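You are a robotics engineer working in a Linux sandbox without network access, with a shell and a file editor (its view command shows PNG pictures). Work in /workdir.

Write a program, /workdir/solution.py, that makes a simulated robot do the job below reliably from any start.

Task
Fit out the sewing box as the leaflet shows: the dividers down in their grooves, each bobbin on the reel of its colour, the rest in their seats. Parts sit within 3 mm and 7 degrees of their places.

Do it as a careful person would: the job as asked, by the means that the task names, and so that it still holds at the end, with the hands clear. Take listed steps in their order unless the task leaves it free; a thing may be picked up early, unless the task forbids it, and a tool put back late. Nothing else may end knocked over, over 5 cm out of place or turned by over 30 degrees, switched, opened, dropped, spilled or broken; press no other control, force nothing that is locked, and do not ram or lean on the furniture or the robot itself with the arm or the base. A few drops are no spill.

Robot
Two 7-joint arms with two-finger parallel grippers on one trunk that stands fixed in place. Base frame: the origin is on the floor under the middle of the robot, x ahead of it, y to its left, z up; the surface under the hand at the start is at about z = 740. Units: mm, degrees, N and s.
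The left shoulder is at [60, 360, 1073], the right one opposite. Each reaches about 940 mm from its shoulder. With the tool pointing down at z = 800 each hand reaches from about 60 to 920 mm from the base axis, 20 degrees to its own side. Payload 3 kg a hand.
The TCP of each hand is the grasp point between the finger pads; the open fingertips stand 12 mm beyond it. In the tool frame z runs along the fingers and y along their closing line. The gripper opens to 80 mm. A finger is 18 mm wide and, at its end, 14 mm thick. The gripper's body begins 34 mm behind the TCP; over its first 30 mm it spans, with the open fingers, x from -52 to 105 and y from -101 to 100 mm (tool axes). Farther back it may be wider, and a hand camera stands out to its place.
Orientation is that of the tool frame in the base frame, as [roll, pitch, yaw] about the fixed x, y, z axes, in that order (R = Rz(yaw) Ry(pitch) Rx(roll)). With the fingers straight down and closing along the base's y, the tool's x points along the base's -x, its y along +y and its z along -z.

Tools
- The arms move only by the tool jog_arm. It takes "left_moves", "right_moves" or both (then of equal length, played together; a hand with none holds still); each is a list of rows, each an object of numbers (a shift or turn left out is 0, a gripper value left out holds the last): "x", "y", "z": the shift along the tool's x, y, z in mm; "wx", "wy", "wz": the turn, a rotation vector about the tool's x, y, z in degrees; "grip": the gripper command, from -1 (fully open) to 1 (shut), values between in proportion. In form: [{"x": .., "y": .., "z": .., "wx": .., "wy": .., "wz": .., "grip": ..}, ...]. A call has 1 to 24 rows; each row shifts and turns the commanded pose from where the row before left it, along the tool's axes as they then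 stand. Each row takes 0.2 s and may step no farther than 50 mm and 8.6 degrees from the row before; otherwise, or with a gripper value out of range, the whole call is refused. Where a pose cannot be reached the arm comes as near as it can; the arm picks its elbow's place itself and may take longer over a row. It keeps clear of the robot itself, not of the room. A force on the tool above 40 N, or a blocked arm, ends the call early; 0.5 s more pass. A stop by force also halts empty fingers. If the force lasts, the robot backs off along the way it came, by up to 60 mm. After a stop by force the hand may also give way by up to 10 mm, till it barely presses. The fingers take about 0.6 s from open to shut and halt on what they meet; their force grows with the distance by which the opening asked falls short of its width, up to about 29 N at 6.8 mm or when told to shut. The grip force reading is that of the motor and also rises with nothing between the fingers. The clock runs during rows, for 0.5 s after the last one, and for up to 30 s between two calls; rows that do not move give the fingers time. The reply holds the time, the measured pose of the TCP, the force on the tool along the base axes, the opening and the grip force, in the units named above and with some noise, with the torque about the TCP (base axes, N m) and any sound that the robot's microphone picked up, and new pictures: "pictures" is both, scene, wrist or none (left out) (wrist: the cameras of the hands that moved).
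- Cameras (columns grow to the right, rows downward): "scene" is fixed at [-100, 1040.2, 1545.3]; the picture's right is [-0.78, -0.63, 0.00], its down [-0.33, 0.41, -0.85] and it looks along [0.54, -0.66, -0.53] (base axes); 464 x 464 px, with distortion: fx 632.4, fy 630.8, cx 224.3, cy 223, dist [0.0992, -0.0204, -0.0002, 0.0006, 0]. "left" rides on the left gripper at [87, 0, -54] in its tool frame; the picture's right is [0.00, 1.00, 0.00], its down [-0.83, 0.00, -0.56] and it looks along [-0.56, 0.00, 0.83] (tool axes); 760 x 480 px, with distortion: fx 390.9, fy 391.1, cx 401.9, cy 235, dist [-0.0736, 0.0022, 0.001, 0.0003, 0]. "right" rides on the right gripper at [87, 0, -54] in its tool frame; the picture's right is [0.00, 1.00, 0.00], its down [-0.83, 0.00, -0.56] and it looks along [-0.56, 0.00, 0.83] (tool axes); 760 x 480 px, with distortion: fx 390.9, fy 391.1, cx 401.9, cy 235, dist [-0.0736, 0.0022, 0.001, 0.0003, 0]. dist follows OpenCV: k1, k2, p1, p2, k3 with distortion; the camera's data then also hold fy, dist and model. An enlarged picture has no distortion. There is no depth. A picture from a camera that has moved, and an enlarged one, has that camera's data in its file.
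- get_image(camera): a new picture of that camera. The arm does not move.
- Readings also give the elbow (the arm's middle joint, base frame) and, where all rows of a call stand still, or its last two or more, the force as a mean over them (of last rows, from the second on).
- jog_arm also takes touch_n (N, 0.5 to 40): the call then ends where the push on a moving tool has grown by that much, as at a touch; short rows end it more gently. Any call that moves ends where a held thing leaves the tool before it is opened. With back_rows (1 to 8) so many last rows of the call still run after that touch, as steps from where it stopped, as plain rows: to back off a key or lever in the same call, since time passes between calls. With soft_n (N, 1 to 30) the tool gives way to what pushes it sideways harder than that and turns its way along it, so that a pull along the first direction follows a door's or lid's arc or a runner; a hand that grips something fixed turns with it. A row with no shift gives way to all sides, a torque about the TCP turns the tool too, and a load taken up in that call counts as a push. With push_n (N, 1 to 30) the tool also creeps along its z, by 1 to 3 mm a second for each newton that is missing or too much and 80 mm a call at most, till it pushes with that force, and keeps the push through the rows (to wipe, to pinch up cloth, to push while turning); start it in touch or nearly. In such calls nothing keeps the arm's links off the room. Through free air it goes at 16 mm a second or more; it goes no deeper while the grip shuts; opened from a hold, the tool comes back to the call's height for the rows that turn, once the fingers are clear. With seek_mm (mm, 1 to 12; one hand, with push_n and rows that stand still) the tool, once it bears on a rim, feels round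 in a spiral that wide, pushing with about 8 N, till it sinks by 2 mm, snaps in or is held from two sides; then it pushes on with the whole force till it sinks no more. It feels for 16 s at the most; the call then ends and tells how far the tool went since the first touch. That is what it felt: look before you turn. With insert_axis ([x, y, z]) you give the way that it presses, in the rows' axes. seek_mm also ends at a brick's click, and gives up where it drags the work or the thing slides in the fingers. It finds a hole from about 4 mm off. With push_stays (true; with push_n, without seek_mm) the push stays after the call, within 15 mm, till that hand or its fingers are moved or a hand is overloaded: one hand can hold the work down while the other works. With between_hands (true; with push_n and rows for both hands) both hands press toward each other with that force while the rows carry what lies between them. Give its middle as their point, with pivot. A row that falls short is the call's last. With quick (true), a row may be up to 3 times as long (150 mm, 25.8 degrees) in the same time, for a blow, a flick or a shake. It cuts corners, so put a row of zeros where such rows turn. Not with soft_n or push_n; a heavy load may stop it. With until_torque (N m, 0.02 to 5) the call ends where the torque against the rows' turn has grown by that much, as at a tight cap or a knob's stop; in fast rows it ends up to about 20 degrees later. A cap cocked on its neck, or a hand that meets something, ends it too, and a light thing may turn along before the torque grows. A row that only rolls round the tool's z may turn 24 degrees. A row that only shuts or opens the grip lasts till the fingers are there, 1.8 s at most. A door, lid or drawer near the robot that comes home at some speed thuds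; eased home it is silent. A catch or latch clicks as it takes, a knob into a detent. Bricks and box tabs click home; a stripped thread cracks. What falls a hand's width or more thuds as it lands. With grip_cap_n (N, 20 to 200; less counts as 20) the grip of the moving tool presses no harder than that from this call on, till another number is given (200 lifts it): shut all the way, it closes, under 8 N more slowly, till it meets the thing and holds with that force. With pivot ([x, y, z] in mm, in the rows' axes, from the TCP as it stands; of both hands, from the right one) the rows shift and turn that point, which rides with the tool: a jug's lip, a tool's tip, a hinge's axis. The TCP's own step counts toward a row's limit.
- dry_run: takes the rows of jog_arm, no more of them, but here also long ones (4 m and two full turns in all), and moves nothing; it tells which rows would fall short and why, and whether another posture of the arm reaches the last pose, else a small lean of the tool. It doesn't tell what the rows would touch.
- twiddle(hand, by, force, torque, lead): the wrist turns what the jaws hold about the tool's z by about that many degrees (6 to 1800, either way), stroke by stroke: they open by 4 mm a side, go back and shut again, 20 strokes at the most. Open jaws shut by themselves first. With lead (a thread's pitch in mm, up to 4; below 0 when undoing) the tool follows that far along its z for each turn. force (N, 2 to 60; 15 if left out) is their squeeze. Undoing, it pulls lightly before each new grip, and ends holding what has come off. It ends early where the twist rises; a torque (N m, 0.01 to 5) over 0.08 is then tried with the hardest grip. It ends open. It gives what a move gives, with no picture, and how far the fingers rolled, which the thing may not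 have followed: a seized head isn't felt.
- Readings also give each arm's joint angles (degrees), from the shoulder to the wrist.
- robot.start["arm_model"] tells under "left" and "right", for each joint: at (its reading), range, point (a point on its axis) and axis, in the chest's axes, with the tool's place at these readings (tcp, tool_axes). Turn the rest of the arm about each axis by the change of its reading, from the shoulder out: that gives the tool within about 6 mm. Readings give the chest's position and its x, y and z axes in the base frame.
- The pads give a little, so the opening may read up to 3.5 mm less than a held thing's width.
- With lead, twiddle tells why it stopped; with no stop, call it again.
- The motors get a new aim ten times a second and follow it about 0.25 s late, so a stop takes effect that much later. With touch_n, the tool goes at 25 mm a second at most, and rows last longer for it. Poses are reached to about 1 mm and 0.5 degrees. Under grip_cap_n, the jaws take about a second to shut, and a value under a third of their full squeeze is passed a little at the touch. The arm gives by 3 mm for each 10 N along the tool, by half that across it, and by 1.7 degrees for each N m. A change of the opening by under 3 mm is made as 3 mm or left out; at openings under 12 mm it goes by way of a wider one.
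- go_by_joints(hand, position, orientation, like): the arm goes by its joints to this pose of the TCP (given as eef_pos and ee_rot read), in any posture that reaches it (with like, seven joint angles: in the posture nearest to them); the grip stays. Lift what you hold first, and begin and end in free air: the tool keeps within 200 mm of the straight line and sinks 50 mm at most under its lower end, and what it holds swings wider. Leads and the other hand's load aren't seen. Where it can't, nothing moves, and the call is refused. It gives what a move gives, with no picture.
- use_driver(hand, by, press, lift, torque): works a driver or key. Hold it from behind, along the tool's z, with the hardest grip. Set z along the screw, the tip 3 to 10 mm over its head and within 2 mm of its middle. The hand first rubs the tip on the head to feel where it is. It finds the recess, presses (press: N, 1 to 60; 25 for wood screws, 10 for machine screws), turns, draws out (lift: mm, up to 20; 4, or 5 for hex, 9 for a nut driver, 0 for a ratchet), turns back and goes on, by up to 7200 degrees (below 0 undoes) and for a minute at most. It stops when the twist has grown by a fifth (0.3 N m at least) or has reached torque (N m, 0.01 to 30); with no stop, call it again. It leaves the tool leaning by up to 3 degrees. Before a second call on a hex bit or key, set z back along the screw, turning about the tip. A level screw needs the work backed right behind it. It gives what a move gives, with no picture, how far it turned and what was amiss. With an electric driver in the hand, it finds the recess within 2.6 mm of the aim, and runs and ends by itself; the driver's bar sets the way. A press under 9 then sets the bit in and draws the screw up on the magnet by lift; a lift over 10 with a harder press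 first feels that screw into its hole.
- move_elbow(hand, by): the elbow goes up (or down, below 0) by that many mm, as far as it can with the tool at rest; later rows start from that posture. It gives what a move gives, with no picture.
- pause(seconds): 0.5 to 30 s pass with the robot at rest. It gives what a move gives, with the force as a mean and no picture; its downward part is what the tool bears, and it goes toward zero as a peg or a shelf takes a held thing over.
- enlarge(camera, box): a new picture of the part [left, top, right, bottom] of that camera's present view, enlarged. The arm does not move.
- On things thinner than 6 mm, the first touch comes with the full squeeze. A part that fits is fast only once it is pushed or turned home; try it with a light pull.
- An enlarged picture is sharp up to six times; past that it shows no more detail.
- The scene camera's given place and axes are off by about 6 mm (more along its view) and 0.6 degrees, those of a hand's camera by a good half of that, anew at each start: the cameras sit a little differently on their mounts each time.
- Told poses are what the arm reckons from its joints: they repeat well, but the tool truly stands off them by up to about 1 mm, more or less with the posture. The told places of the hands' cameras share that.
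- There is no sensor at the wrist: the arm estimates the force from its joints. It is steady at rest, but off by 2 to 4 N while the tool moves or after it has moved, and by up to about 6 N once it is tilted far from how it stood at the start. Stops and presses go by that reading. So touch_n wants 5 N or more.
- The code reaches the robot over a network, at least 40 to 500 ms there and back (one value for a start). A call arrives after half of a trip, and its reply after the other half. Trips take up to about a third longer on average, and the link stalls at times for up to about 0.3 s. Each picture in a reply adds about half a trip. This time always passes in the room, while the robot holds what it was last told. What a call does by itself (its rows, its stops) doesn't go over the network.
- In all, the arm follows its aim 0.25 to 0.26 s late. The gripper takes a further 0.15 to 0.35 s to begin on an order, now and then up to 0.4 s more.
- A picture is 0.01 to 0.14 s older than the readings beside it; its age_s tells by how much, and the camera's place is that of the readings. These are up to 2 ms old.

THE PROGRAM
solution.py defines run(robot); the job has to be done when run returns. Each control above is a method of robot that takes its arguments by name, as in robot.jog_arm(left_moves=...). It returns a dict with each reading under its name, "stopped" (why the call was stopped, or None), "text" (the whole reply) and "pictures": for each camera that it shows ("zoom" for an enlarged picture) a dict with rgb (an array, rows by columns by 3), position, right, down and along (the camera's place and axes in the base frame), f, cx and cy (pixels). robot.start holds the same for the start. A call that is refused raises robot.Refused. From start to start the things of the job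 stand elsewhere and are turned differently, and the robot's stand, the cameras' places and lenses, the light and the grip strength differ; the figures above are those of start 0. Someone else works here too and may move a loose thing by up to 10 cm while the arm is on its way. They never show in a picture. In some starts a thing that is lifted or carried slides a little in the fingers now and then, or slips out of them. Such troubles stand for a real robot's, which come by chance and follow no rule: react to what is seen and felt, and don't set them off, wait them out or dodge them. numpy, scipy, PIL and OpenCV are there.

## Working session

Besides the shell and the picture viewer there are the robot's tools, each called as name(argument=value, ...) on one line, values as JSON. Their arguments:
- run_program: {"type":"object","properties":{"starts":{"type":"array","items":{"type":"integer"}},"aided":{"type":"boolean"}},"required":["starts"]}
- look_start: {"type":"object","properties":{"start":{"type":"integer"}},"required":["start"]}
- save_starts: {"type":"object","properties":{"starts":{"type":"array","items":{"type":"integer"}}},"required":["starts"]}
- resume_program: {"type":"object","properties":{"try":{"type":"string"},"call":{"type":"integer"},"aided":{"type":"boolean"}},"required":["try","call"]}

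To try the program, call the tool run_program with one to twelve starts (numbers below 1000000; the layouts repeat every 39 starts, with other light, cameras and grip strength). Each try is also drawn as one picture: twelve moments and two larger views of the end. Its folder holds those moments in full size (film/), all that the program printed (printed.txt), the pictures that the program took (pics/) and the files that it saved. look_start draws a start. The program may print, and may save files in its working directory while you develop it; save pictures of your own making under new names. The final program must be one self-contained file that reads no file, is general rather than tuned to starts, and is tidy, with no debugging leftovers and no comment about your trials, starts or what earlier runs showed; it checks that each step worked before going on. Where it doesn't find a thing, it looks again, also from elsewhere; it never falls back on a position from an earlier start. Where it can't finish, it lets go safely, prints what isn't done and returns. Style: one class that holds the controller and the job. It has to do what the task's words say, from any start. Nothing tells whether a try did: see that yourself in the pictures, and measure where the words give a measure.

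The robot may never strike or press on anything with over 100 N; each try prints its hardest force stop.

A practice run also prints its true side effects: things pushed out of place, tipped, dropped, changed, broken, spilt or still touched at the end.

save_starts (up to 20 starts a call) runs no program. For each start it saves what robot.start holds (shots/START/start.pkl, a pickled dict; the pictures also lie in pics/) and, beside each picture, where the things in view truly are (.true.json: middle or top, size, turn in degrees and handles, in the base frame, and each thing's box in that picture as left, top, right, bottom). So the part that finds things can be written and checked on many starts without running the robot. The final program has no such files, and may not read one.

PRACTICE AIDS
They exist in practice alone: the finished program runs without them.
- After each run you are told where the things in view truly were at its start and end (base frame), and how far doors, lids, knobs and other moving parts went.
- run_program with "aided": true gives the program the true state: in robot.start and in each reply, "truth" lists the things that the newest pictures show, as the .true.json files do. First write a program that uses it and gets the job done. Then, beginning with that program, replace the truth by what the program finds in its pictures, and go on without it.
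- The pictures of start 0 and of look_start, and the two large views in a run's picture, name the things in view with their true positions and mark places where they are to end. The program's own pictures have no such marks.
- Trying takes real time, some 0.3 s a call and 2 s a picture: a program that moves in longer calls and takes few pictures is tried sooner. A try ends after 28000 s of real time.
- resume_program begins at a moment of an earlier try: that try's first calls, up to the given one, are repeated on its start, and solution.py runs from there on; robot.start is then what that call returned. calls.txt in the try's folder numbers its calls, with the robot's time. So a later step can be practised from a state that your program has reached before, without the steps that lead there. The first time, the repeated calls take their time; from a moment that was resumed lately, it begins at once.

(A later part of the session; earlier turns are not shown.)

run_program(starts=[2044,2045,2046,2048,2062,2063,2066,2086,2103,2104,2111,2118])

```text
start 2044: the program ran to its end; ended at 663 s after 241 calls; force stops 0; side effects: none; picture: runs/040_start2044/film.png
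truly, at the start (base frame, mm): sewing box middle [571.0, 199.0, 774.0], turned -87.0 degrees; long divider middle [463.0, 495.0, 759.0], turned 31.0 degrees; short divider middle [481.0, 464.0, 759.0], turned 31.0 degrees; short divider middle [500.0, 433.0, 759.0], turned 31.0 degrees; red cotton reel middle [510.0, -36.0, 760.0], turned -71.0 degrees; red bobbin middle [405.0, 215.0, 746.0], turned 151.0 degrees; yellow cotton reel middle [452.0, -1.0, 760.0], turned -51.0 degrees; yellow bobbin middle [805.0, -230.0, 746.0], turned 150.0 degrees; green cotton reel middle [674.0, -32.0, 760.0], turned -14.0 degrees; green bobbin middle [860.0, -97.0, 746.0], turned 100.0 degrees; blue cotton reel middle [557.0, -103.0, 760.0], turned 38.0 degrees; blue bobbin middle [546.0, -151.0, 746.0], turned -96.0 degrees; purple cotton reel middle [612.0, -38.0, 760.0], turned 140.0 degrees; purple bobbin middle [726.0, 120.0, 746.0], turned -116.0 degrees; needle tube middle [671.0, -194.0, 772.0], turned 153.0 degrees; round tape measure middle [728.0, 174.0, 750.0], turned 84.0 degrees
truly, at the end (base frame, mm): sewing box middle [571.0, 199.0, 774.0], turned -87.0 degrees; long divider middle [571.0, 199.0, 765.0], turned -87.0 degrees; short divider middle [573.0, 154.0, 765.0], turned 3.0 degrees; short divider middle [569.0, 243.0, 765.0], turned 3.0 degrees; red cotton reel middle [607.0, 309.0, 772.0], turned -107.0 degrees; red bobbin middle [607.0, 309.0, 798.0], turned 171.0 degrees; yellow cotton reel middle [608.0, 268.0, 772.0], turned -76.0 degrees; yellow bobbin middle [609.0, 268.0, 798.0], turned 155.0 degrees; green cotton reel middle [611.0, 220.0, 772.0], turned -43.0 degrees; green bobbin middle [611.0, 221.0, 798.0], turned -150.0 degrees;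 blue cotton reel middle [614.0, 133.0, 772.0], turned 98.0 degrees; blue bobbin middle [615.0, 133.0, 798.0], turned -86.0 degrees; purple cotton reel middle [616.0, 92.0, 772.0], turned -175.0 degrees; purple bobbin middle [616.0, 91.0, 798.0], turned -15.0 degrees; needle tube middle [613.0, 180.0, 784.0], turned -177.0 degrees; round tape measure middle [529.0, 285.0, 762.0], turned 74.0 degrees
The box is fitted out.

start 2045: the program ran to its end; ended at 699 s after 249 calls; force stops 0; side effects: none; picture: runs/040_start2045/film.png
truly, at the start (base frame, mm): sewing box middle [619.0, 121.0, 774.0], turned 176.0 degrees; long divider middle [635.0, 378.0, 759.0], turned -28.0 degrees; short divider middle [618.0, 346.0, 759.0], turned -28.0 degrees; short divider middle [602.0, 314.0, 759.0], turned -28.0 degrees; red cotton reel middle [734.0, -396.0, 760.0], turned -171.0 degrees; red bobbin middle [722.0, -110.0, 746.0], turned -20.0 degrees; yellow cotton reel middle [524.0, -325.0, 760.0], turned 177.0 degrees; yellow bobbin middle [491.0, -161.0, 746.0], turned -100.0 degrees; green cotton reel middle [365.0, -153.0, 760.0], turned -34.0 degrees; green bobbin middle [434.0, -23.0, 746.0], turned 82.0 degrees; blue cotton reel middle [584.0, -8.0, 760.0], turned -177.0 degrees; blue bobbin middle [776.0, -5.0, 746.0], turned 47.0 degrees; purple cotton reel middle [653.0, -153.0, 760.0], turned -21.0 degrees; purple bobbin middle [798.0, -117.0, 746.0], turned -95.0 degrees; needle tube middle [562.0, -167.0, 772.0], turned -107.0 degrees; round tape measure middle [928.0, -189.0, 750.0], turned 2.0 degrees
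truly, at the end (base frame, mm): sewing box middle [619.0, 121.0, 774.0], turned 176.0 degrees; long divider middle [620.0, 121.0, 765.0], turned -4.0 degrees; short divider middle [664.0, 118.0, 765.0], turned -94.0 degrees; short divider middle [575.0, 124.0, 765.0], turned -94.0 degrees; red cotton reel middle [725.0, 73.0, 772.0], turned -142.0 degrees; red bobbin middle [726.0, 73.0, 798.0], turned -5.0 degrees; yellow cotton reel middle [684.0, 76.0, 772.0], turned -178.0 degrees; yellow bobbin middle [685.0, 76.0, 798.0], turned -89.0 degrees; green cotton reel middle [636.0, 80.0, 772.0], turned -54.0 degrees; green bobbin middle [637.0, 80.0, 798.0], turned 71.0 degrees; blue cotton reel middle [549.0, 86.0, 772.0], turned 148.0 degrees; blue bobbin middle [549.0, 86.0, 798.0], turned -78.0 degrees; purple cotton reel middle [508.0, 88.0, 772.0], turned -26.0 degrees; purple bobbin middle [509.0, 89.0, 798.0], turned -65.0 degrees; needle tube middle [596.0, 82.0, 784.0], turned -82.0 degrees; round tape measure middle [710.0, 153.0, 762.0], turned 19.0 degrees
red reel: it is not where it was
The box is fitted out.

start 2046: the program ran to its end; ended at 679 s after 247 calls; force stops 0; side effects: none; picture: runs/040_start2046/film.png
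truly, at the start (base frame, mm): sewing box middle [636.0, 234.0, 774.0], turned -85.0 degrees; long divider middle [659.0, 502.0, 759.0], turned 19.0 degrees; short divider middle [671.0, 468.0, 759.0], turned 19.0 degrees; short divider middle [683.0, 434.0, 759.0], turned 19.0 degrees; red cotton reel middle [445.0, -23.0, 760.0], turned -161.0 degrees; red bobbin middle [809.0, 33.0, 746.0], turned -112.0 degrees; yellow cotton reel middle [789.0, -61.0, 760.0], turned -19.0 degrees; yellow bobbin middle [773.0, 227.0, 746.0], turned 14.0 degrees; green cotton reel middle [756.0, 46.0, 760.0], turned -17.0 degrees; green bobbin middle [481.0, 94.0, 746.0], turned -125.0 degrees; blue cotton reel middle [661.0, 26.0, 760.0], turned 134.0 degrees; blue bobbin middle [498.0, 158.0, 746.0], turned -18.0 degrees; purple cotton reel middle [617.0, -175.0, 760.0], turned -106.0 degrees; purple bobbin middle [792.0, 278.0, 746.0], turned 151.0 degrees; needle tube middle [529.0, -33.0, 772.0], turned -124.0 degrees; round tape measure middle [647.0, -60.0, 750.0], turned 13.0 degrees
truly, at the end (base frame, mm): sewing box middle [636.0, 234.0, 774.0], turned -85.0 degrees; long divider middle [636.0, 234.0, 765.0], turned -85.0 degrees; short divider middle [640.0, 189.0, 765.0], turned 5.0 degrees; short divider middle [632.0, 279.0, 765.0], turned -175.0 degrees; red cotton reel middle [666.0, 346.0, 772.0], turned 174.0 degrees; red bobbin middle [668.0, 346.0, 798.0], turned 103.0 degrees; yellow cotton reel middle [670.0, 305.0, 772.0], turned -59.0 degrees; yellow bobbin middle [671.0, 305.0, 798.0], turned 4.0 degrees; green cotton reel middle [675.0, 257.0, 772.0], turned -63.0 degrees; green bobbin middle [674.0, 258.0, 798.0], turned -100.0 degrees; blue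 cotton reel middle [682.0, 170.0, 772.0], turned 98.0 degrees; blue bobbin middle [682.0, 169.0, 798.0], turned -8.0 degrees; purple cotton reel middle [685.0, 129.0, 772.0], turned -46.0 degrees; purple bobbin middle [685.0, 128.0, 798.0], turned 161.0 degrees; needle tube middle [677.0, 216.0, 784.0], turned -124.0 degrees; round tape measure middle [590.0, 318.0, 762.0], turned 13.0 degrees
The box is fitted out.

start 2048: the program ran to its end; ended at 790 s after 243 calls; force stops 0; side effects: none; picture: runs/040_start2048/film.png
truly, at the start (base frame, mm): sewing box middle [500.0, 166.0, 774.0], turned -178.0 degrees; long divider middle [637.0, 412.0, 759.0], turned -4.0 degrees; short divider middle [634.0, 376.0, 759.0], turned -4.0 degrees; short divider middle [632.0, 340.0, 759.0], turned -4.0 degrees; red cotton reel middle [409.0, -65.0, 760.0], turned 99.0 degrees; red bobbin middle [623.0, -181.0, 746.0], turned 8.0 degrees; yellow cotton reel middle [542.0, -144.0, 760.0], turned -138.0 degrees; yellow bobbin middle [774.0, -280.0, 746.0], turned -127.0 degrees; green cotton reel middle [738.0, -366.0, 760.0], turned 124.0 degrees; green bobbin middle [599.0, -2.0, 746.0], turned 50.0 degrees; blue cotton reel middle [373.0, -291.0, 760.0], turned 94.0 degrees; blue bobbin middle [709.0, -240.0, 746.0], turned -105.0 degrees; purple cotton reel middle [716.0, -77.0, 760.0], turned -13.0 degrees; purple bobbin middle [751.0, 69.0, 746.0], turned 52.0 degrees; needle tube middle [664.0, -214.0, 772.0], turned 177.0 degrees; round tape measure middle [640.0, -99.0, 750.0], turned -119.0 degrees
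truly, at the end (base frame, mm): sewing box middle [500.0, 166.0, 774.0], turned -178.0 degrees; long divider middle [500.0, 166.0, 765.0], turned 2.0 degrees; short divider middle [455.0, 165.0, 765.0], turned -88.0 degrees; short divider middle [545.0, 168.0, 765.0], turned -88.0 degrees; red cotton reel middle [611.0, 130.0, 772.0], turned 78.0 degrees; red bobbin middle [611.0, 130.0, 798.0], turned -52.0 degrees; yellow cotton reel middle [569.0, 129.0, 772.0], turned -143.0 degrees; yellow bobbin middle [569.0, 128.0, 798.0], turned -86.0 degrees; green cotton reel middle [521.0, 127.0, 772.0], turned 139.0 degrees; green bobbin middle [522.0, 127.0, 798.0], turned 65.0 degrees; blue cotton reel middle [433.0, 124.0, 772.0], turned 98.0 degrees; blue bobbin middle [433.0, 125.0, 798.0], turned 15.0 degrees; purple cotton reel middle [392.0, 122.0, 772.0], turned -17.0 degrees; purple bobbin middle [392.0, 122.0, 798.0], turned 32.0 degrees; needle tube middle [480.0, 125.0, 784.0], turned -147.0 degrees; round tape measure middle [587.0, 208.0, 762.0], turned 91.0 degrees
red reel: it is not where it was
The box is fitted out.

start 2062: the program ran to its end; ended at 802 s after 271 calls; force stops 0; side effects: none; picture: runs/040_start2062/film.png
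truly, at the start (base frame, mm): sewing box middle [515.0, 288.0, 774.0], turned -128.0 degrees; long divider middle [609.0, 587.0, 759.0], turned -9.0 degrees; short divider middle [604.0, 551.0, 759.0], turned -9.0 degrees; short divider middle [599.0, 516.0, 759.0], turned -9.0 degrees; red cotton reel middle [842.0, 13.0, 760.0], turned 106.0 degrees; red bobbin middle [744.0, 463.0, 746.0], turned 26.0 degrees; yellow cotton reel middle [751.0, 187.0, 760.0], turned 75.0 degrees; yellow bobbin middle [673.0, 49.0, 746.0], turned 8.0 degrees; green cotton reel middle [703.0, 97.0, 760.0], turned 170.0 degrees; green bobbin middle [542.0, 85.0, 746.0], turned -127.0 degrees; blue cotton reel middle [592.0, 63.0, 760.0], turned -111.0 degrees; blue bobbin middle [522.0, -36.0, 746.0], turned 51.0 degrees; purple cotton reel middle [673.0, -52.0, 760.0], turned -157.0 degrees; purple bobbin middle [740.0, 275.0, 746.0], turned 147.0 degrees; needle tube middle [307.0, 4.0, 772.0], turned 118.0 degrees; round tape measure middle [404.0, -1.0, 750.0], turned -111.0 degrees
truly, at the end (base frame, mm): sewing box middle [516.0, 288.0, 774.0], turned -128.0 degrees; long divider middle [515.0, 288.0, 765.0], turned 52.0 degrees; short divider middle [543.0, 324.0, 765.0], turned -38.0 degrees; short divider middle [487.0, 253.0, 765.0], turned -38.0 degrees; red cotton reel middle [614.0, 349.0, 772.0], turned -54.0 degrees; red bobbin middle [614.0, 349.0, 798.0], turned 11.0 degrees; yellow cotton reel middle [589.0, 317.0, 772.0], turned 131.0 degrees; yellow bobbin middle [589.0, 317.0, 798.0], turned 33.0 degrees; green cotton reel middle [560.0, 279.0, 772.0], turned -140.0 degrees; green bobbin middle [560.0, 279.0, 798.0], turned -108.0 degrees; blue cotton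 reel middle [506.0, 210.0, 772.0], turned -46.0 degrees; blue bobbin middle [506.0, 210.0, 798.0], turned 71.0 degrees; purple cotton reel middle [480.0, 177.0, 772.0], turned -126.0 degrees; purple bobbin middle [479.0, 177.0, 798.0], turned 132.0 degrees; needle tube middle [535.0, 246.0, 784.0], turned 167.0 degrees; round tape measure middle [539.0, 381.0, 762.0], turned -141.0 degrees
needle tube: it slipped out of the fingers
The box is fitted out.

start 2063: the program ran to its end; ended at 746 s after 255 calls; force stops 0; side effects: none; picture: runs/040_start2063/film.png
truly, at the start (base frame, mm): sewing box middle [484.0, 261.0, 774.0], turned 81.0 degrees; long divider middle [675.0, 521.0, 759.0], turned 3.0 degrees; short divider middle [676.0, 485.0, 759.0], turned 3.0 degrees; short divider middle [678.0, 449.0, 759.0], turned 3.0 degrees; red cotton reel middle [518.0, -245.0, 760.0], turned 120.0 degrees; red bobbin middle [620.0, 307.0, 746.0], turned -103.0 degrees; yellow cotton reel middle [343.0, 84.0, 760.0], turned -165.0 degrees; yellow bobbin middle [477.0, -92.0, 746.0], turned -121.0 degrees; green cotton reel middle [462.0, 31.0, 760.0], turned 44.0 degrees; green bobbin middle [422.0, -106.0, 746.0], turned 144.0 degrees; blue cotton reel middle [312.0, 161.0, 760.0], turned 67.0 degrees; blue bobbin middle [724.0, -114.0, 746.0], turned -101.0 degrees; purple cotton reel middle [627.0, 54.0, 760.0], turned 5.0 degrees; purple bobbin middle [534.0, 27.0, 746.0], turned -138.0 degrees; needle tube middle [620.0, -174.0, 772.0], turned 56.0 degrees; round tape measure middle [637.0, -42.0, 750.0], turned -23.0 degrees
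truly, at the end (base frame, mm): sewing box middle [483.0, 260.0, 774.0], turned 81.0 degrees; long divider middle [484.0, 260.0, 765.0], turned -99.0 degrees; short divider middle [476.0, 215.0, 765.0], turned -9.0 degrees; short divider middle [491.0, 304.0, 765.0], turned 171.0 degrees; red cotton reel middle [426.0, 159.0, 772.0], turned 168.0 degrees; red bobbin middle [426.0, 159.0, 798.0], turned -123.0 degrees; yellow cotton reel middle [432.0, 199.0, 772.0], turned 150.0 degrees; yellow bobbin middle [433.0, 200.0, 798.0], turned -96.0 degrees; green cotton reel middle [441.0, 247.0, 772.0], turned 4.0 degrees; green bobbin middle [441.0, 248.0, 798.0], turned 170.0 degrees; blue cotton reel middle [455.0, 334.0, 772.0], turned 172.0 degrees; blue bobbin middle [455.0, 334.0, 798.0], turned 78.0 degrees; purple cotton reel middle [462.0, 375.0, 772.0], turned 99.0 degrees; purple bobbin middle [462.0, 374.0, 798.0], turned -98.0 degrees; needle tube middle [447.0, 288.0, 784.0], turned 96.0 degrees; round tape measure middle [507.0, 167.0, 762.0], turned 77.0 degrees
pincushion: it is not where it was
The box is fitted out.

start 2066: the program ran to its end; ended at 721 s after 267 calls; force stops 0; side effects: none; picture: runs/040_start2066/film.png
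truly, at the start (base frame, mm): sewing box middle [548.0, 141.0, 774.0], turned -144.0 degrees; long divider middle [570.0, 460.0, 759.0], turned -4.0 degrees; short divider middle [567.0, 424.0, 759.0], turned -4.0 degrees; short divider middle [565.0, 388.0, 759.0], turned -4.0 degrees; red cotton reel middle [853.0, -134.0, 760.0], turned -151.0 degrees; red bobbin middle [537.0, -90.0, 746.0], turned 83.0 degrees; yellow cotton reel middle [695.0, -294.0, 760.0], turned 156.0 degrees; yellow bobbin middle [613.0, -44.0, 746.0], turned -168.0 degrees; green cotton reel middle [753.0, -200.0, 760.0], turned 115.0 degrees; green bobbin middle [884.0, -189.0, 746.0], turned -155.0 degrees; blue cotton reel middle [752.0, -10.0, 760.0], turned 34.0 degrees; blue bobbin middle [739.0, -141.0, 746.0], turned 49.0 degrees; purple cotton reel middle [418.0, -77.0, 760.0], turned -19.0 degrees; purple bobbin middle [785.0, 189.0, 746.0], turned -91.0 degrees; needle tube middle [658.0, -59.0, 772.0], turned 153.0 degrees; round tape measure middle [580.0, -235.0, 750.0], turned 111.0 degrees
truly, at the end (base frame, mm): sewing box middle [548.0, 141.0, 774.0], turned -144.0 degrees; long divider middle [548.0, 141.0, 765.0], turned 36.0 degrees; short divider middle [584.0, 167.0, 765.0], turned -54.0 degrees; short divider middle [512.0, 114.0, 765.0], turned -54.0 degrees; red cotton reel middle [660.0, 173.0, 772.0], turned -111.0 degrees; red bobbin middle [660.0, 172.0, 798.0], turned 107.0 degrees; yellow cotton reel middle [627.0, 149.0, 772.0], turned -169.0 degrees; yellow bobbin middle [627.0, 148.0, 798.0], turned 142.0 degrees; green cotton reel middle [588.0, 121.0, 772.0], turned 141.0 degrees; green bobbin middle [587.0, 120.0, 798.0], turned 50.0 degrees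; blue cotton reel middle [517.0, 69.0, 772.0], turned 49.0 degrees; blue bobbin middle [517.0, 69.0, 798.0], turned 114.0 degrees; purple cotton reel middle [483.0, 45.0, 772.0], turned -9.0 degrees; purple bobbin middle [483.0, 44.0, 798.0], turned -121.0 degrees; needle tube middle [555.0, 96.0, 784.0], turned 168.0 degrees; round tape measure middle [598.0, 224.0, 762.0], turned 80.0 degrees
second short divider: it slipped out of the fingers
The box is fitted out.

start 2086: the program ran to its end; ended at 897 s after 281 calls; force stops 0; side effects: none; picture: runs/040_start2086/film.png
truly, at the start (base frame, mm): sewing box middle [666.0, 181.0, 774.0], turned 123.0 degrees; long divider middle [702.0, 455.0, 759.0], turned 4.0 degrees; short divider middle [705.0, 419.0, 759.0], turned 4.0 degrees; short divider middle [708.0, 383.0, 759.0], turned 4.0 degrees; red cotton reel middle [450.0, 37.0, 760.0], turned 172.0 degrees; red bobbin middle [783.0, -33.0, 746.0], turned -151.0 degrees; yellow cotton reel middle [718.0, -194.0, 760.0], turned 44.0 degrees; yellow bobbin middle [610.0, -293.0, 746.0], turned 11.0 degrees; green cotton reel middle [690.0, -70.0, 760.0], turned 105.0 degrees; green bobbin middle [550.0, -158.0, 746.0], turned 138.0 degrees; blue cotton reel middle [770.0, -85.0, 760.0], turned -174.0 degrees; blue bobbin middle [388.0, 22.0, 746.0], turned -146.0 degrees; purple cotton reel middle [840.0, -128.0, 760.0], turned -101.0 degrees; purple bobbin middle [491.0, -80.0, 746.0], turned 45.0 degrees; needle tube middle [863.0, -188.0, 772.0], turned 85.0 degrees; round tape measure middle [404.0, -108.0, 750.0], turned -25.0 degrees
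truly, at the end (base frame, mm): sewing box middle [666.0, 180.0, 774.0], turned 123.0 degrees; long divider middle [666.0, 181.0, 765.0], turned -57.0 degrees; short divider middle [690.0, 143.0, 765.0], turned -147.0 degrees; short divider middle [642.0, 219.0, 765.0], turned -147.0 degrees; red cotton reel middle [691.0, 67.0, 772.0], turned 167.0 degrees; red bobbin middle [691.0, 67.0, 798.0], turned 114.0 degrees; yellow cotton reel middle [669.0, 102.0, 772.0], turned 140.0 degrees; yellow bobbin middle [670.0, 102.0, 798.0], turned 46.0 degrees; green cotton reel middle [643.0, 143.0, 772.0], turned -170.0 degrees; green bobbin middle [643.0, 143.0, 798.0], turned 158.0 degrees; blue cotton reel middle [596.0, 216.0, 772.0], turned -84.0 degrees; blue bobbin middle [596.0, 216.0, 798.0], turned -116.0 degrees; purple cotton reel middle [574.0, 251.0, 772.0], turned 13.0 degrees; purple bobbin middle [574.0, 252.0, 798.0], turned 60.0 degrees; needle tube middle [622.0, 176.0, 784.0], turned 5.0 degrees; round tape measure middle [746.0, 128.0, 762.0], turned -155.0 degrees
pincushion: it is not where it was
The box is fitted out.

start 2103: the program ran to its end; ended at 1808 s after 392 calls; force stops 1, the hardest at 40 N; side effects: none; picture: runs/040_start2103/film.png
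truly, at the start (base frame, mm): sewing box middle [511.0, 183.0, 774.0], turned 5.0 degrees; long divider middle [735.0, 452.0, 759.0], turned -19.0 degrees; short divider middle [723.0, 418.0, 759.0], turned -19.0 degrees; short divider middle [712.0, 384.0, 759.0], turned -19.0 degrees; red cotton reel middle [569.0, -131.0, 760.0], turned 174.0 degrees; red bobbin middle [767.0, 170.0, 746.0], turned -150.0 degrees; yellow cotton reel middle [792.0, -155.0, 760.0], turned -2.0 degrees; yellow bobbin middle [782.0, -270.0, 746.0], turned -12.0 degrees; green cotton reel middle [547.0, -70.0, 760.0], turned -121.0 degrees; green bobbin middle [871.0, -140.0, 746.0], turned -49.0 degrees; blue cotton reel middle [677.0, -86.0, 760.0], turned -179.0 degrees; blue bobbin middle [645.0, -203.0, 746.0], turned 83.0 degrees; purple cotton reel middle [645.0, -38.0, 760.0], turned 155.0 degrees; purple bobbin middle [712.0, 78.0, 746.0], turned 126.0 degrees; needle tube middle [728.0, -66.0, 772.0], turned -9.0 degrees; round tape measure middle [567.0, -230.0, 750.0], turned -35.0 degrees
truly, at the end (base frame, mm): sewing box middle [511.0, 183.0, 774.0], turned 5.0 degrees; long divider middle [511.0, 183.0, 765.0], turned 5.0 degrees; short divider middle [467.0, 179.0, 765.0], turned -85.0 degrees; short divider middle [556.0, 187.0, 765.0], turned -85.0 degrees; red cotton reel middle [399.0, 213.0, 772.0], turned 169.0 degrees; red bobbin middle [399.0, 213.0, 798.0], turned -160.0 degrees; yellow cotton reel middle [440.0, 218.0, 772.0], turned -12.0 degrees; yellow bobbin middle [417.0, 197.0, 762.0], turned -55.0 degrees; green cotton reel middle [487.0, 221.0, 772.0], turned -131.0 degrees; green bobbin middle [871.0, -140.0, 746.0], turned -49.0 degrees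; blue cotton reel middle [576.0, 229.0, 772.0], turned 175.0 degrees; blue bobbin middle [645.0, -203.0, 746.0], turned 83.0 degrees; purple cotton reel middle [617.0, 232.0, 772.0], turned -180.0 degrees; purple bobbin middle [712.0, 78.0, 746.0], turned 126.0 degrees; needle tube middle [728.0, -66.0, 772.0], turned -9.0 degrees; round tape measure middle [567.0, -230.0, 750.0], turned -35.0 degrees
blue reel: the fingers did not get hold of it
yellow bobbin: it slipped out of the fingers
Not done: yellow bobbin, green bobbin, blue bobbin, purple bobbin, thimble, needle tube, pincushion, tape measure

start 2104: the program ran to its end; ended at 626 s after 231 calls; force stops 0; side effects: none; picture: runs/040_start2104/film.png
truly, at the start (base frame, mm): sewing box middle [600.0, 163.0, 774.0], turned -88.0 degrees; long divider middle [560.0, 428.0, 759.0], turned 0.0 degrees; short divider middle [561.0, 392.0, 759.0], turned 0.0 degrees; short divider middle [561.0, 356.0, 759.0], turned 0.0 degrees; red cotton reel middle [534.0, -124.0, 760.0], turned -116.0 degrees; red bobbin middle [561.0, -274.0, 746.0], turned 12.0 degrees; yellow cotton reel middle [745.0, -29.0, 760.0], turned 57.0 degrees; yellow bobbin middle [470.0, 120.0, 746.0], turned -134.0 degrees; green cotton reel middle [507.0, -179.0, 760.0], turned 96.0 degrees; green bobbin middle [748.0, -226.0, 746.0], turned -110.0 degrees; blue cotton reel middle [487.0, -62.0, 760.0], turned 115.0 degrees; blue bobbin middle [425.0, 237.0, 746.0], turned -85.0 degrees; purple cotton reel middle [731.0, -160.0, 760.0], turned 79.0 degrees; purple bobbin middle [745.0, -85.0, 746.0], turned -102.0 degrees; needle tube middle [841.0, -174.0, 772.0], turned 42.0 degrees; round tape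 measure middle [641.0, -88.0, 750.0], turned -15.0 degrees
truly, at the end (base frame, mm): sewing box middle [600.0, 163.0, 774.0], turned -88.0 degrees; long divider middle [600.0, 163.0, 765.0], turned -88.0 degrees; short divider middle [598.0, 208.0, 765.0], turned 2.0 degrees; short divider middle [601.0, 118.0, 765.0], turned 2.0 degrees; red cotton reel middle [636.0, 273.0, 772.0], turned -136.0 degrees; red bobbin middle [635.0, 274.0, 798.0], turned -133.0 degrees; yellow cotton reel middle [637.0, 232.0, 772.0], turned 12.0 degrees; yellow bobbin middle [637.0, 231.0, 798.0], turned -114.0 degrees; green cotton reel middle [639.0, 185.0, 772.0], turned 146.0 degrees; green bobbin middle [640.0, 184.0, 798.0], turned -80.0 degrees; blue cotton reel middle [642.0, 96.0, 772.0], turned 159.0 degrees; blue bobbin middle [643.0, 96.0, 798.0], turned -91.0 degrees; purple cotton reel middle [644.0, 55.0, 772.0], turned 144.0 degrees; purple bobbin middle [645.0, 55.0, 798.0], turned -87.0 degrees; needle tube middle [640.0, 143.0, 784.0], turned -18.0 degrees; round tape measure middle [557.0, 249.0, 762.0], turned -75.0 degrees
The box is fitted out.

start 2111: the program ran to its end; ended at 731 s after 259 calls; force stops 0; side effects: none; picture: runs/040_start2111/film.png
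truly, at the start (base frame, mm): sewing box middle [504.0, 205.0, 774.0], turned -86.0 degrees; long divider middle [678.0, 480.0, 759.0], turned -13.0 degrees; short divider middle [670.0, 445.0, 759.0], turned -13.0 degrees; short divider middle [662.0, 410.0, 759.0], turned -13.0 degrees; red cotton reel middle [611.0, -71.0, 760.0], turned 34.0 degrees; red bobbin middle [584.0, -217.0, 746.0], turned -93.0 degrees; yellow cotton reel middle [795.0, -36.0, 760.0], turned -155.0 degrees; yellow bobbin middle [784.0, 254.0, 746.0], turned 43.0 degrees; green cotton reel middle [454.0, -9.0, 760.0], turned 54.0 degrees; green bobbin middle [646.0, -9.0, 746.0], turned 40.0 degrees; blue cotton reel middle [546.0, -8.0, 760.0], turned 123.0 degrees; blue bobbin middle [892.0, -96.0, 746.0], turned -158.0 degrees; purple cotton reel middle [819.0, 26.0, 760.0], turned 1.0 degrees; purple bobbin middle [790.0, -185.0, 746.0], turned 119.0 degrees; needle tube middle [704.0, -176.0, 772.0], turned 4.0 degrees; round tape measure middle [868.0, -204.0, 750.0], turned -17.0 degrees
truly, at the end (base frame, mm): sewing box middle [504.0, 205.0, 774.0], turned -85.0 degrees; long divider middle [504.0, 205.0, 765.0], turned -85.0 degrees; short divider middle [501.0, 250.0, 765.0], turned 5.0 degrees; short divider middle [507.0, 160.0, 765.0], turned 5.0 degrees; red cotton reel middle [536.0, 317.0, 772.0], turned -1.0 degrees; red bobbin middle [535.0, 316.0, 798.0], turned -53.0 degrees; yellow cotton reel middle [539.0, 276.0, 772.0], turned -75.0 degrees; yellow bobbin middle [539.0, 276.0, 798.0], turned 43.0 degrees; green cotton reel middle [543.0, 228.0, 772.0], turned 85.0 degrees; green bobbin middle [542.0, 228.0, 798.0], turned 9.0 degrees; blue cotton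 reel middle [550.0, 141.0, 772.0], turned 168.0 degrees; blue bobbin middle [550.0, 141.0, 798.0], turned 132.0 degrees; purple cotton reel middle [553.0, 99.0, 772.0], turned 115.0 degrees; purple bobbin middle [553.0, 100.0, 798.0], turned 149.0 degrees; needle tube middle [545.0, 188.0, 784.0], turned 39.0 degrees; round tape measure middle [458.0, 290.0, 762.0], turned -22.0 degrees
green bobbin: it is not where it was
Not done: blue reel

start 2118: the program ran to its end; ended at 690 s after 236 calls; force stops 0; side effects: none; picture: runs/040_start2118/film.png
truly, at the start (base frame, mm): sewing box middle [492.0, 216.0, 774.0], turned 176.0 degrees; long divider middle [564.0, 448.0, 759.0], turned 2.0 degrees; short divider middle [566.0, 412.0, 759.0], turned 2.0 degrees; short divider middle [567.0, 376.0, 759.0], turned 2.0 degrees; red cotton reel middle [819.0, -112.0, 760.0], turned -143.0 degrees; red bobbin middle [608.0, -318.0, 746.0], turned 120.0 degrees; yellow cotton reel middle [527.0, -131.0, 760.0], turned -175.0 degrees; yellow bobbin middle [887.0, -142.0, 746.0], turned 148.0 degrees; green cotton reel middle [600.0, -145.0, 760.0], turned -109.0 degrees; green bobbin middle [709.0, 198.0, 746.0], turned -100.0 degrees; blue cotton reel middle [660.0, -165.0, 760.0], turned -143.0 degrees; blue bobbin middle [718.0, -21.0, 746.0], turned 109.0 degrees; purple cotton reel middle [470.0, -36.0, 760.0], turned 115.0 degrees; purple bobbin middle [654.0, -226.0, 746.0], turned -159.0 degrees; needle tube middle [613.0, 66.0, 772.0], turned 149.0 degrees; round tape measure middle [411.0, -193.0, 750.0], turned -80.0 degrees
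truly, at the end (base frame, mm): sewing box middle [493.0, 216.0, 774.0], turned 176.0 degrees; long divider middle [493.0, 216.0, 765.0], turned -4.0 degrees; short divider middle [448.0, 219.0, 765.0], turned -94.0 degrees; short divider middle [538.0, 213.0, 765.0], turned -94.0 degrees; red cotton reel middle [598.0, 168.0, 772.0], turned 36.0 degrees; red bobbin middle [599.0, 169.0, 798.0], turned 160.0 degrees; yellow cotton reel middle [558.0, 171.0, 772.0], turned 170.0 degrees; yellow bobbin middle [557.0, 171.0, 798.0], turned -81.0 degrees; green cotton reel middle [511.0, 174.0, 772.0], turned -125.0 degrees; green bobbin middle [510.0, 174.0, 798.0], turned -110.0 degrees; blue cotton reel middle [423.0, 181.0, 772.0], turned -148.0 degrees; blue bobbin middle [422.0, 180.0, 798.0], turned 169.0 degrees; purple cotton reel middle [382.0, 183.0, 772.0], turned 95.0 degrees; purple bobbin middle [382.0, 184.0, 798.0], turned -119.0 degrees; needle tube middle [470.0, 177.0, 784.0], turned 148.0 degrees; round tape measure middle [583.0, 248.0, 762.0], turned -161.0 degrees
The box is fitted out.
```

```bash
cd /workdir; wc -l runs/040_start2103/calls.txt; cut -c1-170 runs/040_start2103/calls.txt | sed -n '150,300p'; ls runs/040_start2103/pics | grep png | tr '\n' ' '
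```

```text
392 runs/040_start2103/calls.txt
150 489.7 s jog_arm
151 491.4 s jog_arm
152 492.8 s jog_arm
153 496.1 s jog_arm
154 497.5 s jog_arm
155 501.2 s jog_arm
156 502.6 s jog_arm
157 503.8 s jog_arm
158 508.2 s jog_arm
159 509.6 s jog_arm
160 513.1 s jog_arm
161 514.3 s jog_arm
162 515.7 s jog_arm
163 520.3 s jog_arm
164 525.2 s jog_arm
165 526.6 s jog_arm
166 530.3 s jog_arm
167 531.6 s jog_arm
168 533.0 s jog_arm
169 537.8 s jog_arm
170 539.4 s jog_arm
171 541.0 s jog_arm
172 546.6 s jog_arm
173 547.6 s jog_arm
174 552.7 s jog_arm
175 556.8 s jog_arm
176 560.7 s jog_arm
177 568.6 s jog_arm
178 572.7 s jog_arm
179 576.7 s jog_arm
180 589.3 s jog_arm
181 593.3 s jog_arm
182 597.4 s jog_arm
183 610.7 s jog_arm
184 614.7 s jog_arm
185 618.7 s jog_arm
186 651.5 s jog_arm
187 656.6 s jog_arm
188 657.6 s jog_arm
189 659.9 s jog_arm
190 661.3 s jog_arm
191 666.8 s jog_arm
192 670.8 s jog_arm
193 674.8 s jog_arm
194 682.2 s jog_arm
195 686.3 s jog_arm
196 690.3 s jog_arm
197 702.1 s jog_arm
198 706.1 s jog_arm
199 710.2 s jog_arm
200 737.3 s jog_arm
201 742.7 s jog_arm
202 743.8 s jog_arm
203 745.4 s jog_arm
204 746.8 s jog_arm
205 750.2 s jog_arm
206 754.2 s jog_arm
207 758.2 s jog_arm
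208 765.7 s jog_arm
209 769.7 s jog_arm
210 773.7 s jog_arm
211 786.5 s jog_arm
212 790.5 s jog_arm
213 794.5 s jog_arm
214 819.8 s jog_arm
215 825.4 s jog_arm
216 826.5 s jog_arm
217 828.0 s jog_arm
218 829.5 s jog_arm
219 832.9 s jog_arm
220 836.9 s jog_arm
221 840.9 s jog_arm
222 848.5 s jog_arm
223 852.5 s jog_arm
224 856.5 s jog_arm
225 868.6 s jog_arm
226 872.7 s jog_arm
227 876.7 s jog_arm
228 902.0 s jog_arm
229 907.6 s jog_arm
230 908.7 s jog_arm
231 910.3 s jog_arm
232 911.7 s jog_arm
233 915.2 s jog_arm
234 919.2 s jog_arm
235 923.2 s jog_arm
236 930.9 s jog_arm
237 934.9 s jog_arm
238 939.0 s jog_arm
239 951.1 s jog_arm
240 955.1 s jog_arm
241 959.0 s jog_arm
242 982.1 s jog_arm
243 987.9 s jog_arm
244 988.9 s jog_arm
245 990.3 s jog_arm
246 991.8 s jog_arm
247 995.3 s jog_arm
248 999.3 s jog_arm
249 1003.3 s jog_arm
250 1011.0 s jog_arm
251 1015.0 s jog_arm
252 1018.9 s jog_arm
253 1030.3 s jog_arm
254 1034.3 s jog_arm
255 1038.3 s jog_arm
256 1064.8 s jog_arm
257 1070.3 s jog_arm
258 1071.2 s jog_arm
259 1072.9 s jog_arm
260 1074.3 s jog_arm
261 1077.7 s jog_arm
262 1081.7 s jog_arm
263 1085.7 s jog_arm
264 1093.3 s jog_arm
265 1097.3 s jog_arm
266 1101.3 s jog_arm
267 1114.8 s jog_arm
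268 1118.7 s jog_arm
269 1122.8 s jog_arm
270 1146.4 s jog_arm
271 1151.7 s jog_arm
272 1152.6 s jog_arm
273 1154.3 s jog_arm
274 1155.9 s jog_arm
275 1159.3 s jog_arm
276 1163.3 s jog_arm
277 1167.3 s jog_arm
278 1174.7 s jog_arm
279 1178.7 s jog_arm
280 1182.6 s jog_arm
281 1193.9 s jog_arm
282 1197.9 s jog_arm
283 1202.0 s jog_arm
284 1224.4 s jog_arm
285 1229.7 s jog_arm
286 1230.7 s jog_arm
287 1232.1 s jog_arm
288 1233.5 s jog_arm
289 1237.8 s jog_arm
290 1238.8 s jog_arm
291 1241.8 s go_by_joints
292 1246.2 s jog_arm
293 1250.3 s jog_arm
294 1254.3 s jog_arm
295 1261.7 s jog_arm
296 1265.7 s jog_arm
297 1269.7 s jog_arm
298 1282.0 s jog_arm
299 1286.0 s jog_arm
300 1289.9 s jog_arm
000_left.png 000_right.png 000_scene.png 002_left.png 004_left.png 005_left.png 007_left.png 010_right.png 011_right.png 013_right.png 014_right.png 016_right.png 018_right.png 019_right.png 023_left.png 024_left.png 028_left.png 029_left.png 036_left.png 041_left.png 059_left.png 061_left.png 067_left.png 071_left.png 082_left.png 083_left.png 089_left.png 093_left.png 105_left.png 108_right.png 113_right.png 118_right.png 119_right.png 125_right.png 131_right.png 132_right.png 138_right.png 142_right.png 143_right.png 151_left.png 153_left.png 154_left.png 156_right.png 158_right.png 159_right.png 160_right.png 161_right.png 162_right.png 164_right.png 169_right.png 175_right.png 180_left.png 185_left.png 189_left.png 190_left.png 196_left.png 200_left.png 202_right.png 208_right.png 213_left.png 214_left.png 216_left.png 217_left.png 218_left.png 219_left.png 220_left.png 222_left.png 223_left.png 224_left.png 225_left.png 226_left.png 233_left.png 234_left.png 235_left.png 236_left.png 237_left.png 239_left.png 240_left.png 241_left.png 242_left.png 249_left.png 250_left.png 251_left.png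 252_left.png 253_left.png 254_left.png 255_left.png 257_left.png 258_left.png 265_left.png 266_left.png 267_left.png 268_left.png 269_left.png 270_left.png 271_left.png 272_left.png 274_left.png 280_left.png 281_left.png 283_left.png 284_left.png 285_left.png 286_left.png 287_left.png 288_left.png 289_left.png 296_left.png 297_left.png 298_left.png 299_left.png 300_left.png 301_left.png 302_left.png 303_left.png 305_left.png 311_left.png 312_left.png 313_left.png 314_left.png 316_left.png 317_left.png 318_left.png 319_left.png 320_left.png 327_left.png 328_left.png 329_left.png 330_left.png 331_left.png 332_left.png 333_left.png 334_left.png 335_left.png 345_left.png 346_left.png 347_left.png 348_left.png 349_left.png 350_left.png 351_left.png 352_left.png 353_left.png 360_left.png 361_left.png 362_left.png 363_left.png 364_left.png 365_left.png 366_left.png 368_left.png 369_left.png 375_left.png 376_left.png 377_left.png 378_left.png 379_left.png 380_left.png 381_left.png 383_left.png 384_left.png 390_left.png 391_left.png 392_left.png 393_left.png 394_left.png 395_left.png 396_left.png 398_left.png 399_left.png 405_left.png 406_left.png 407_left.png 408_left.png 409_left.png 410_left.png 411_left.png 413_left.png 414_left.png 420_left.png 421_left.png 422_left.png 423_left.png 424_left.png 425_left.png 426_left.png 427_left.png 428_left.png 435_left.png 436_left.png 437_left.png 438_left.png 439_left.png 440_left.png 441_left.png 442_left.png 443_left.png 450_left.png 451_left.png 452_left.png 
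```

```bash
cd /workdir && cat > dev/pm.py <<'E'
import sys,glob,cv2,numpy as np
# montage of program pictures: RUN cols crop(l,t,r,b|-) scale k...
d='/workdir/runs/'+sys.argv[1];cols=int(sys.argv[2]);c=sys.argv[3];sc=float(sys.argv[4])
ims=[]
for k in sys.argv[5:]:
    im=cv2.imread(glob.glob(f'{d}/pics/{int(k):03d}_*.png')[0])
    if c!='-':
        l,t,r,b=map(int,c.split(','));im=im[t:b,l:r]
    im=cv2.resize(im,None,fx=sc,fy=sc,interpolation=cv2.INTER_CUBIC);cv2.putText(im,k,(5,20),0,0.7,(0,255,255),2);ims.append(im)
while len(ims)%cols: ims.append(np.zeros_like(ims[0]))
cv2.imwrite('/workdir/pics/a.png',np.vstack([np.hstack(ims[i:i+cols]) for i in range(0,len(ims),cols)]))
E
python3 dev/pm.py 040_start2103 3 280,130,520,330 1.8 223 224 225 240 241 242 256 257 258 450 451 452 2>&1 | tail -1;  python3 dev/pm.py 040_start2103 3 280,130,520,330 1.8 224 225 226 240 241 242 255 257 258 441 442 443
```

```text
IndexError: list index out of range
```

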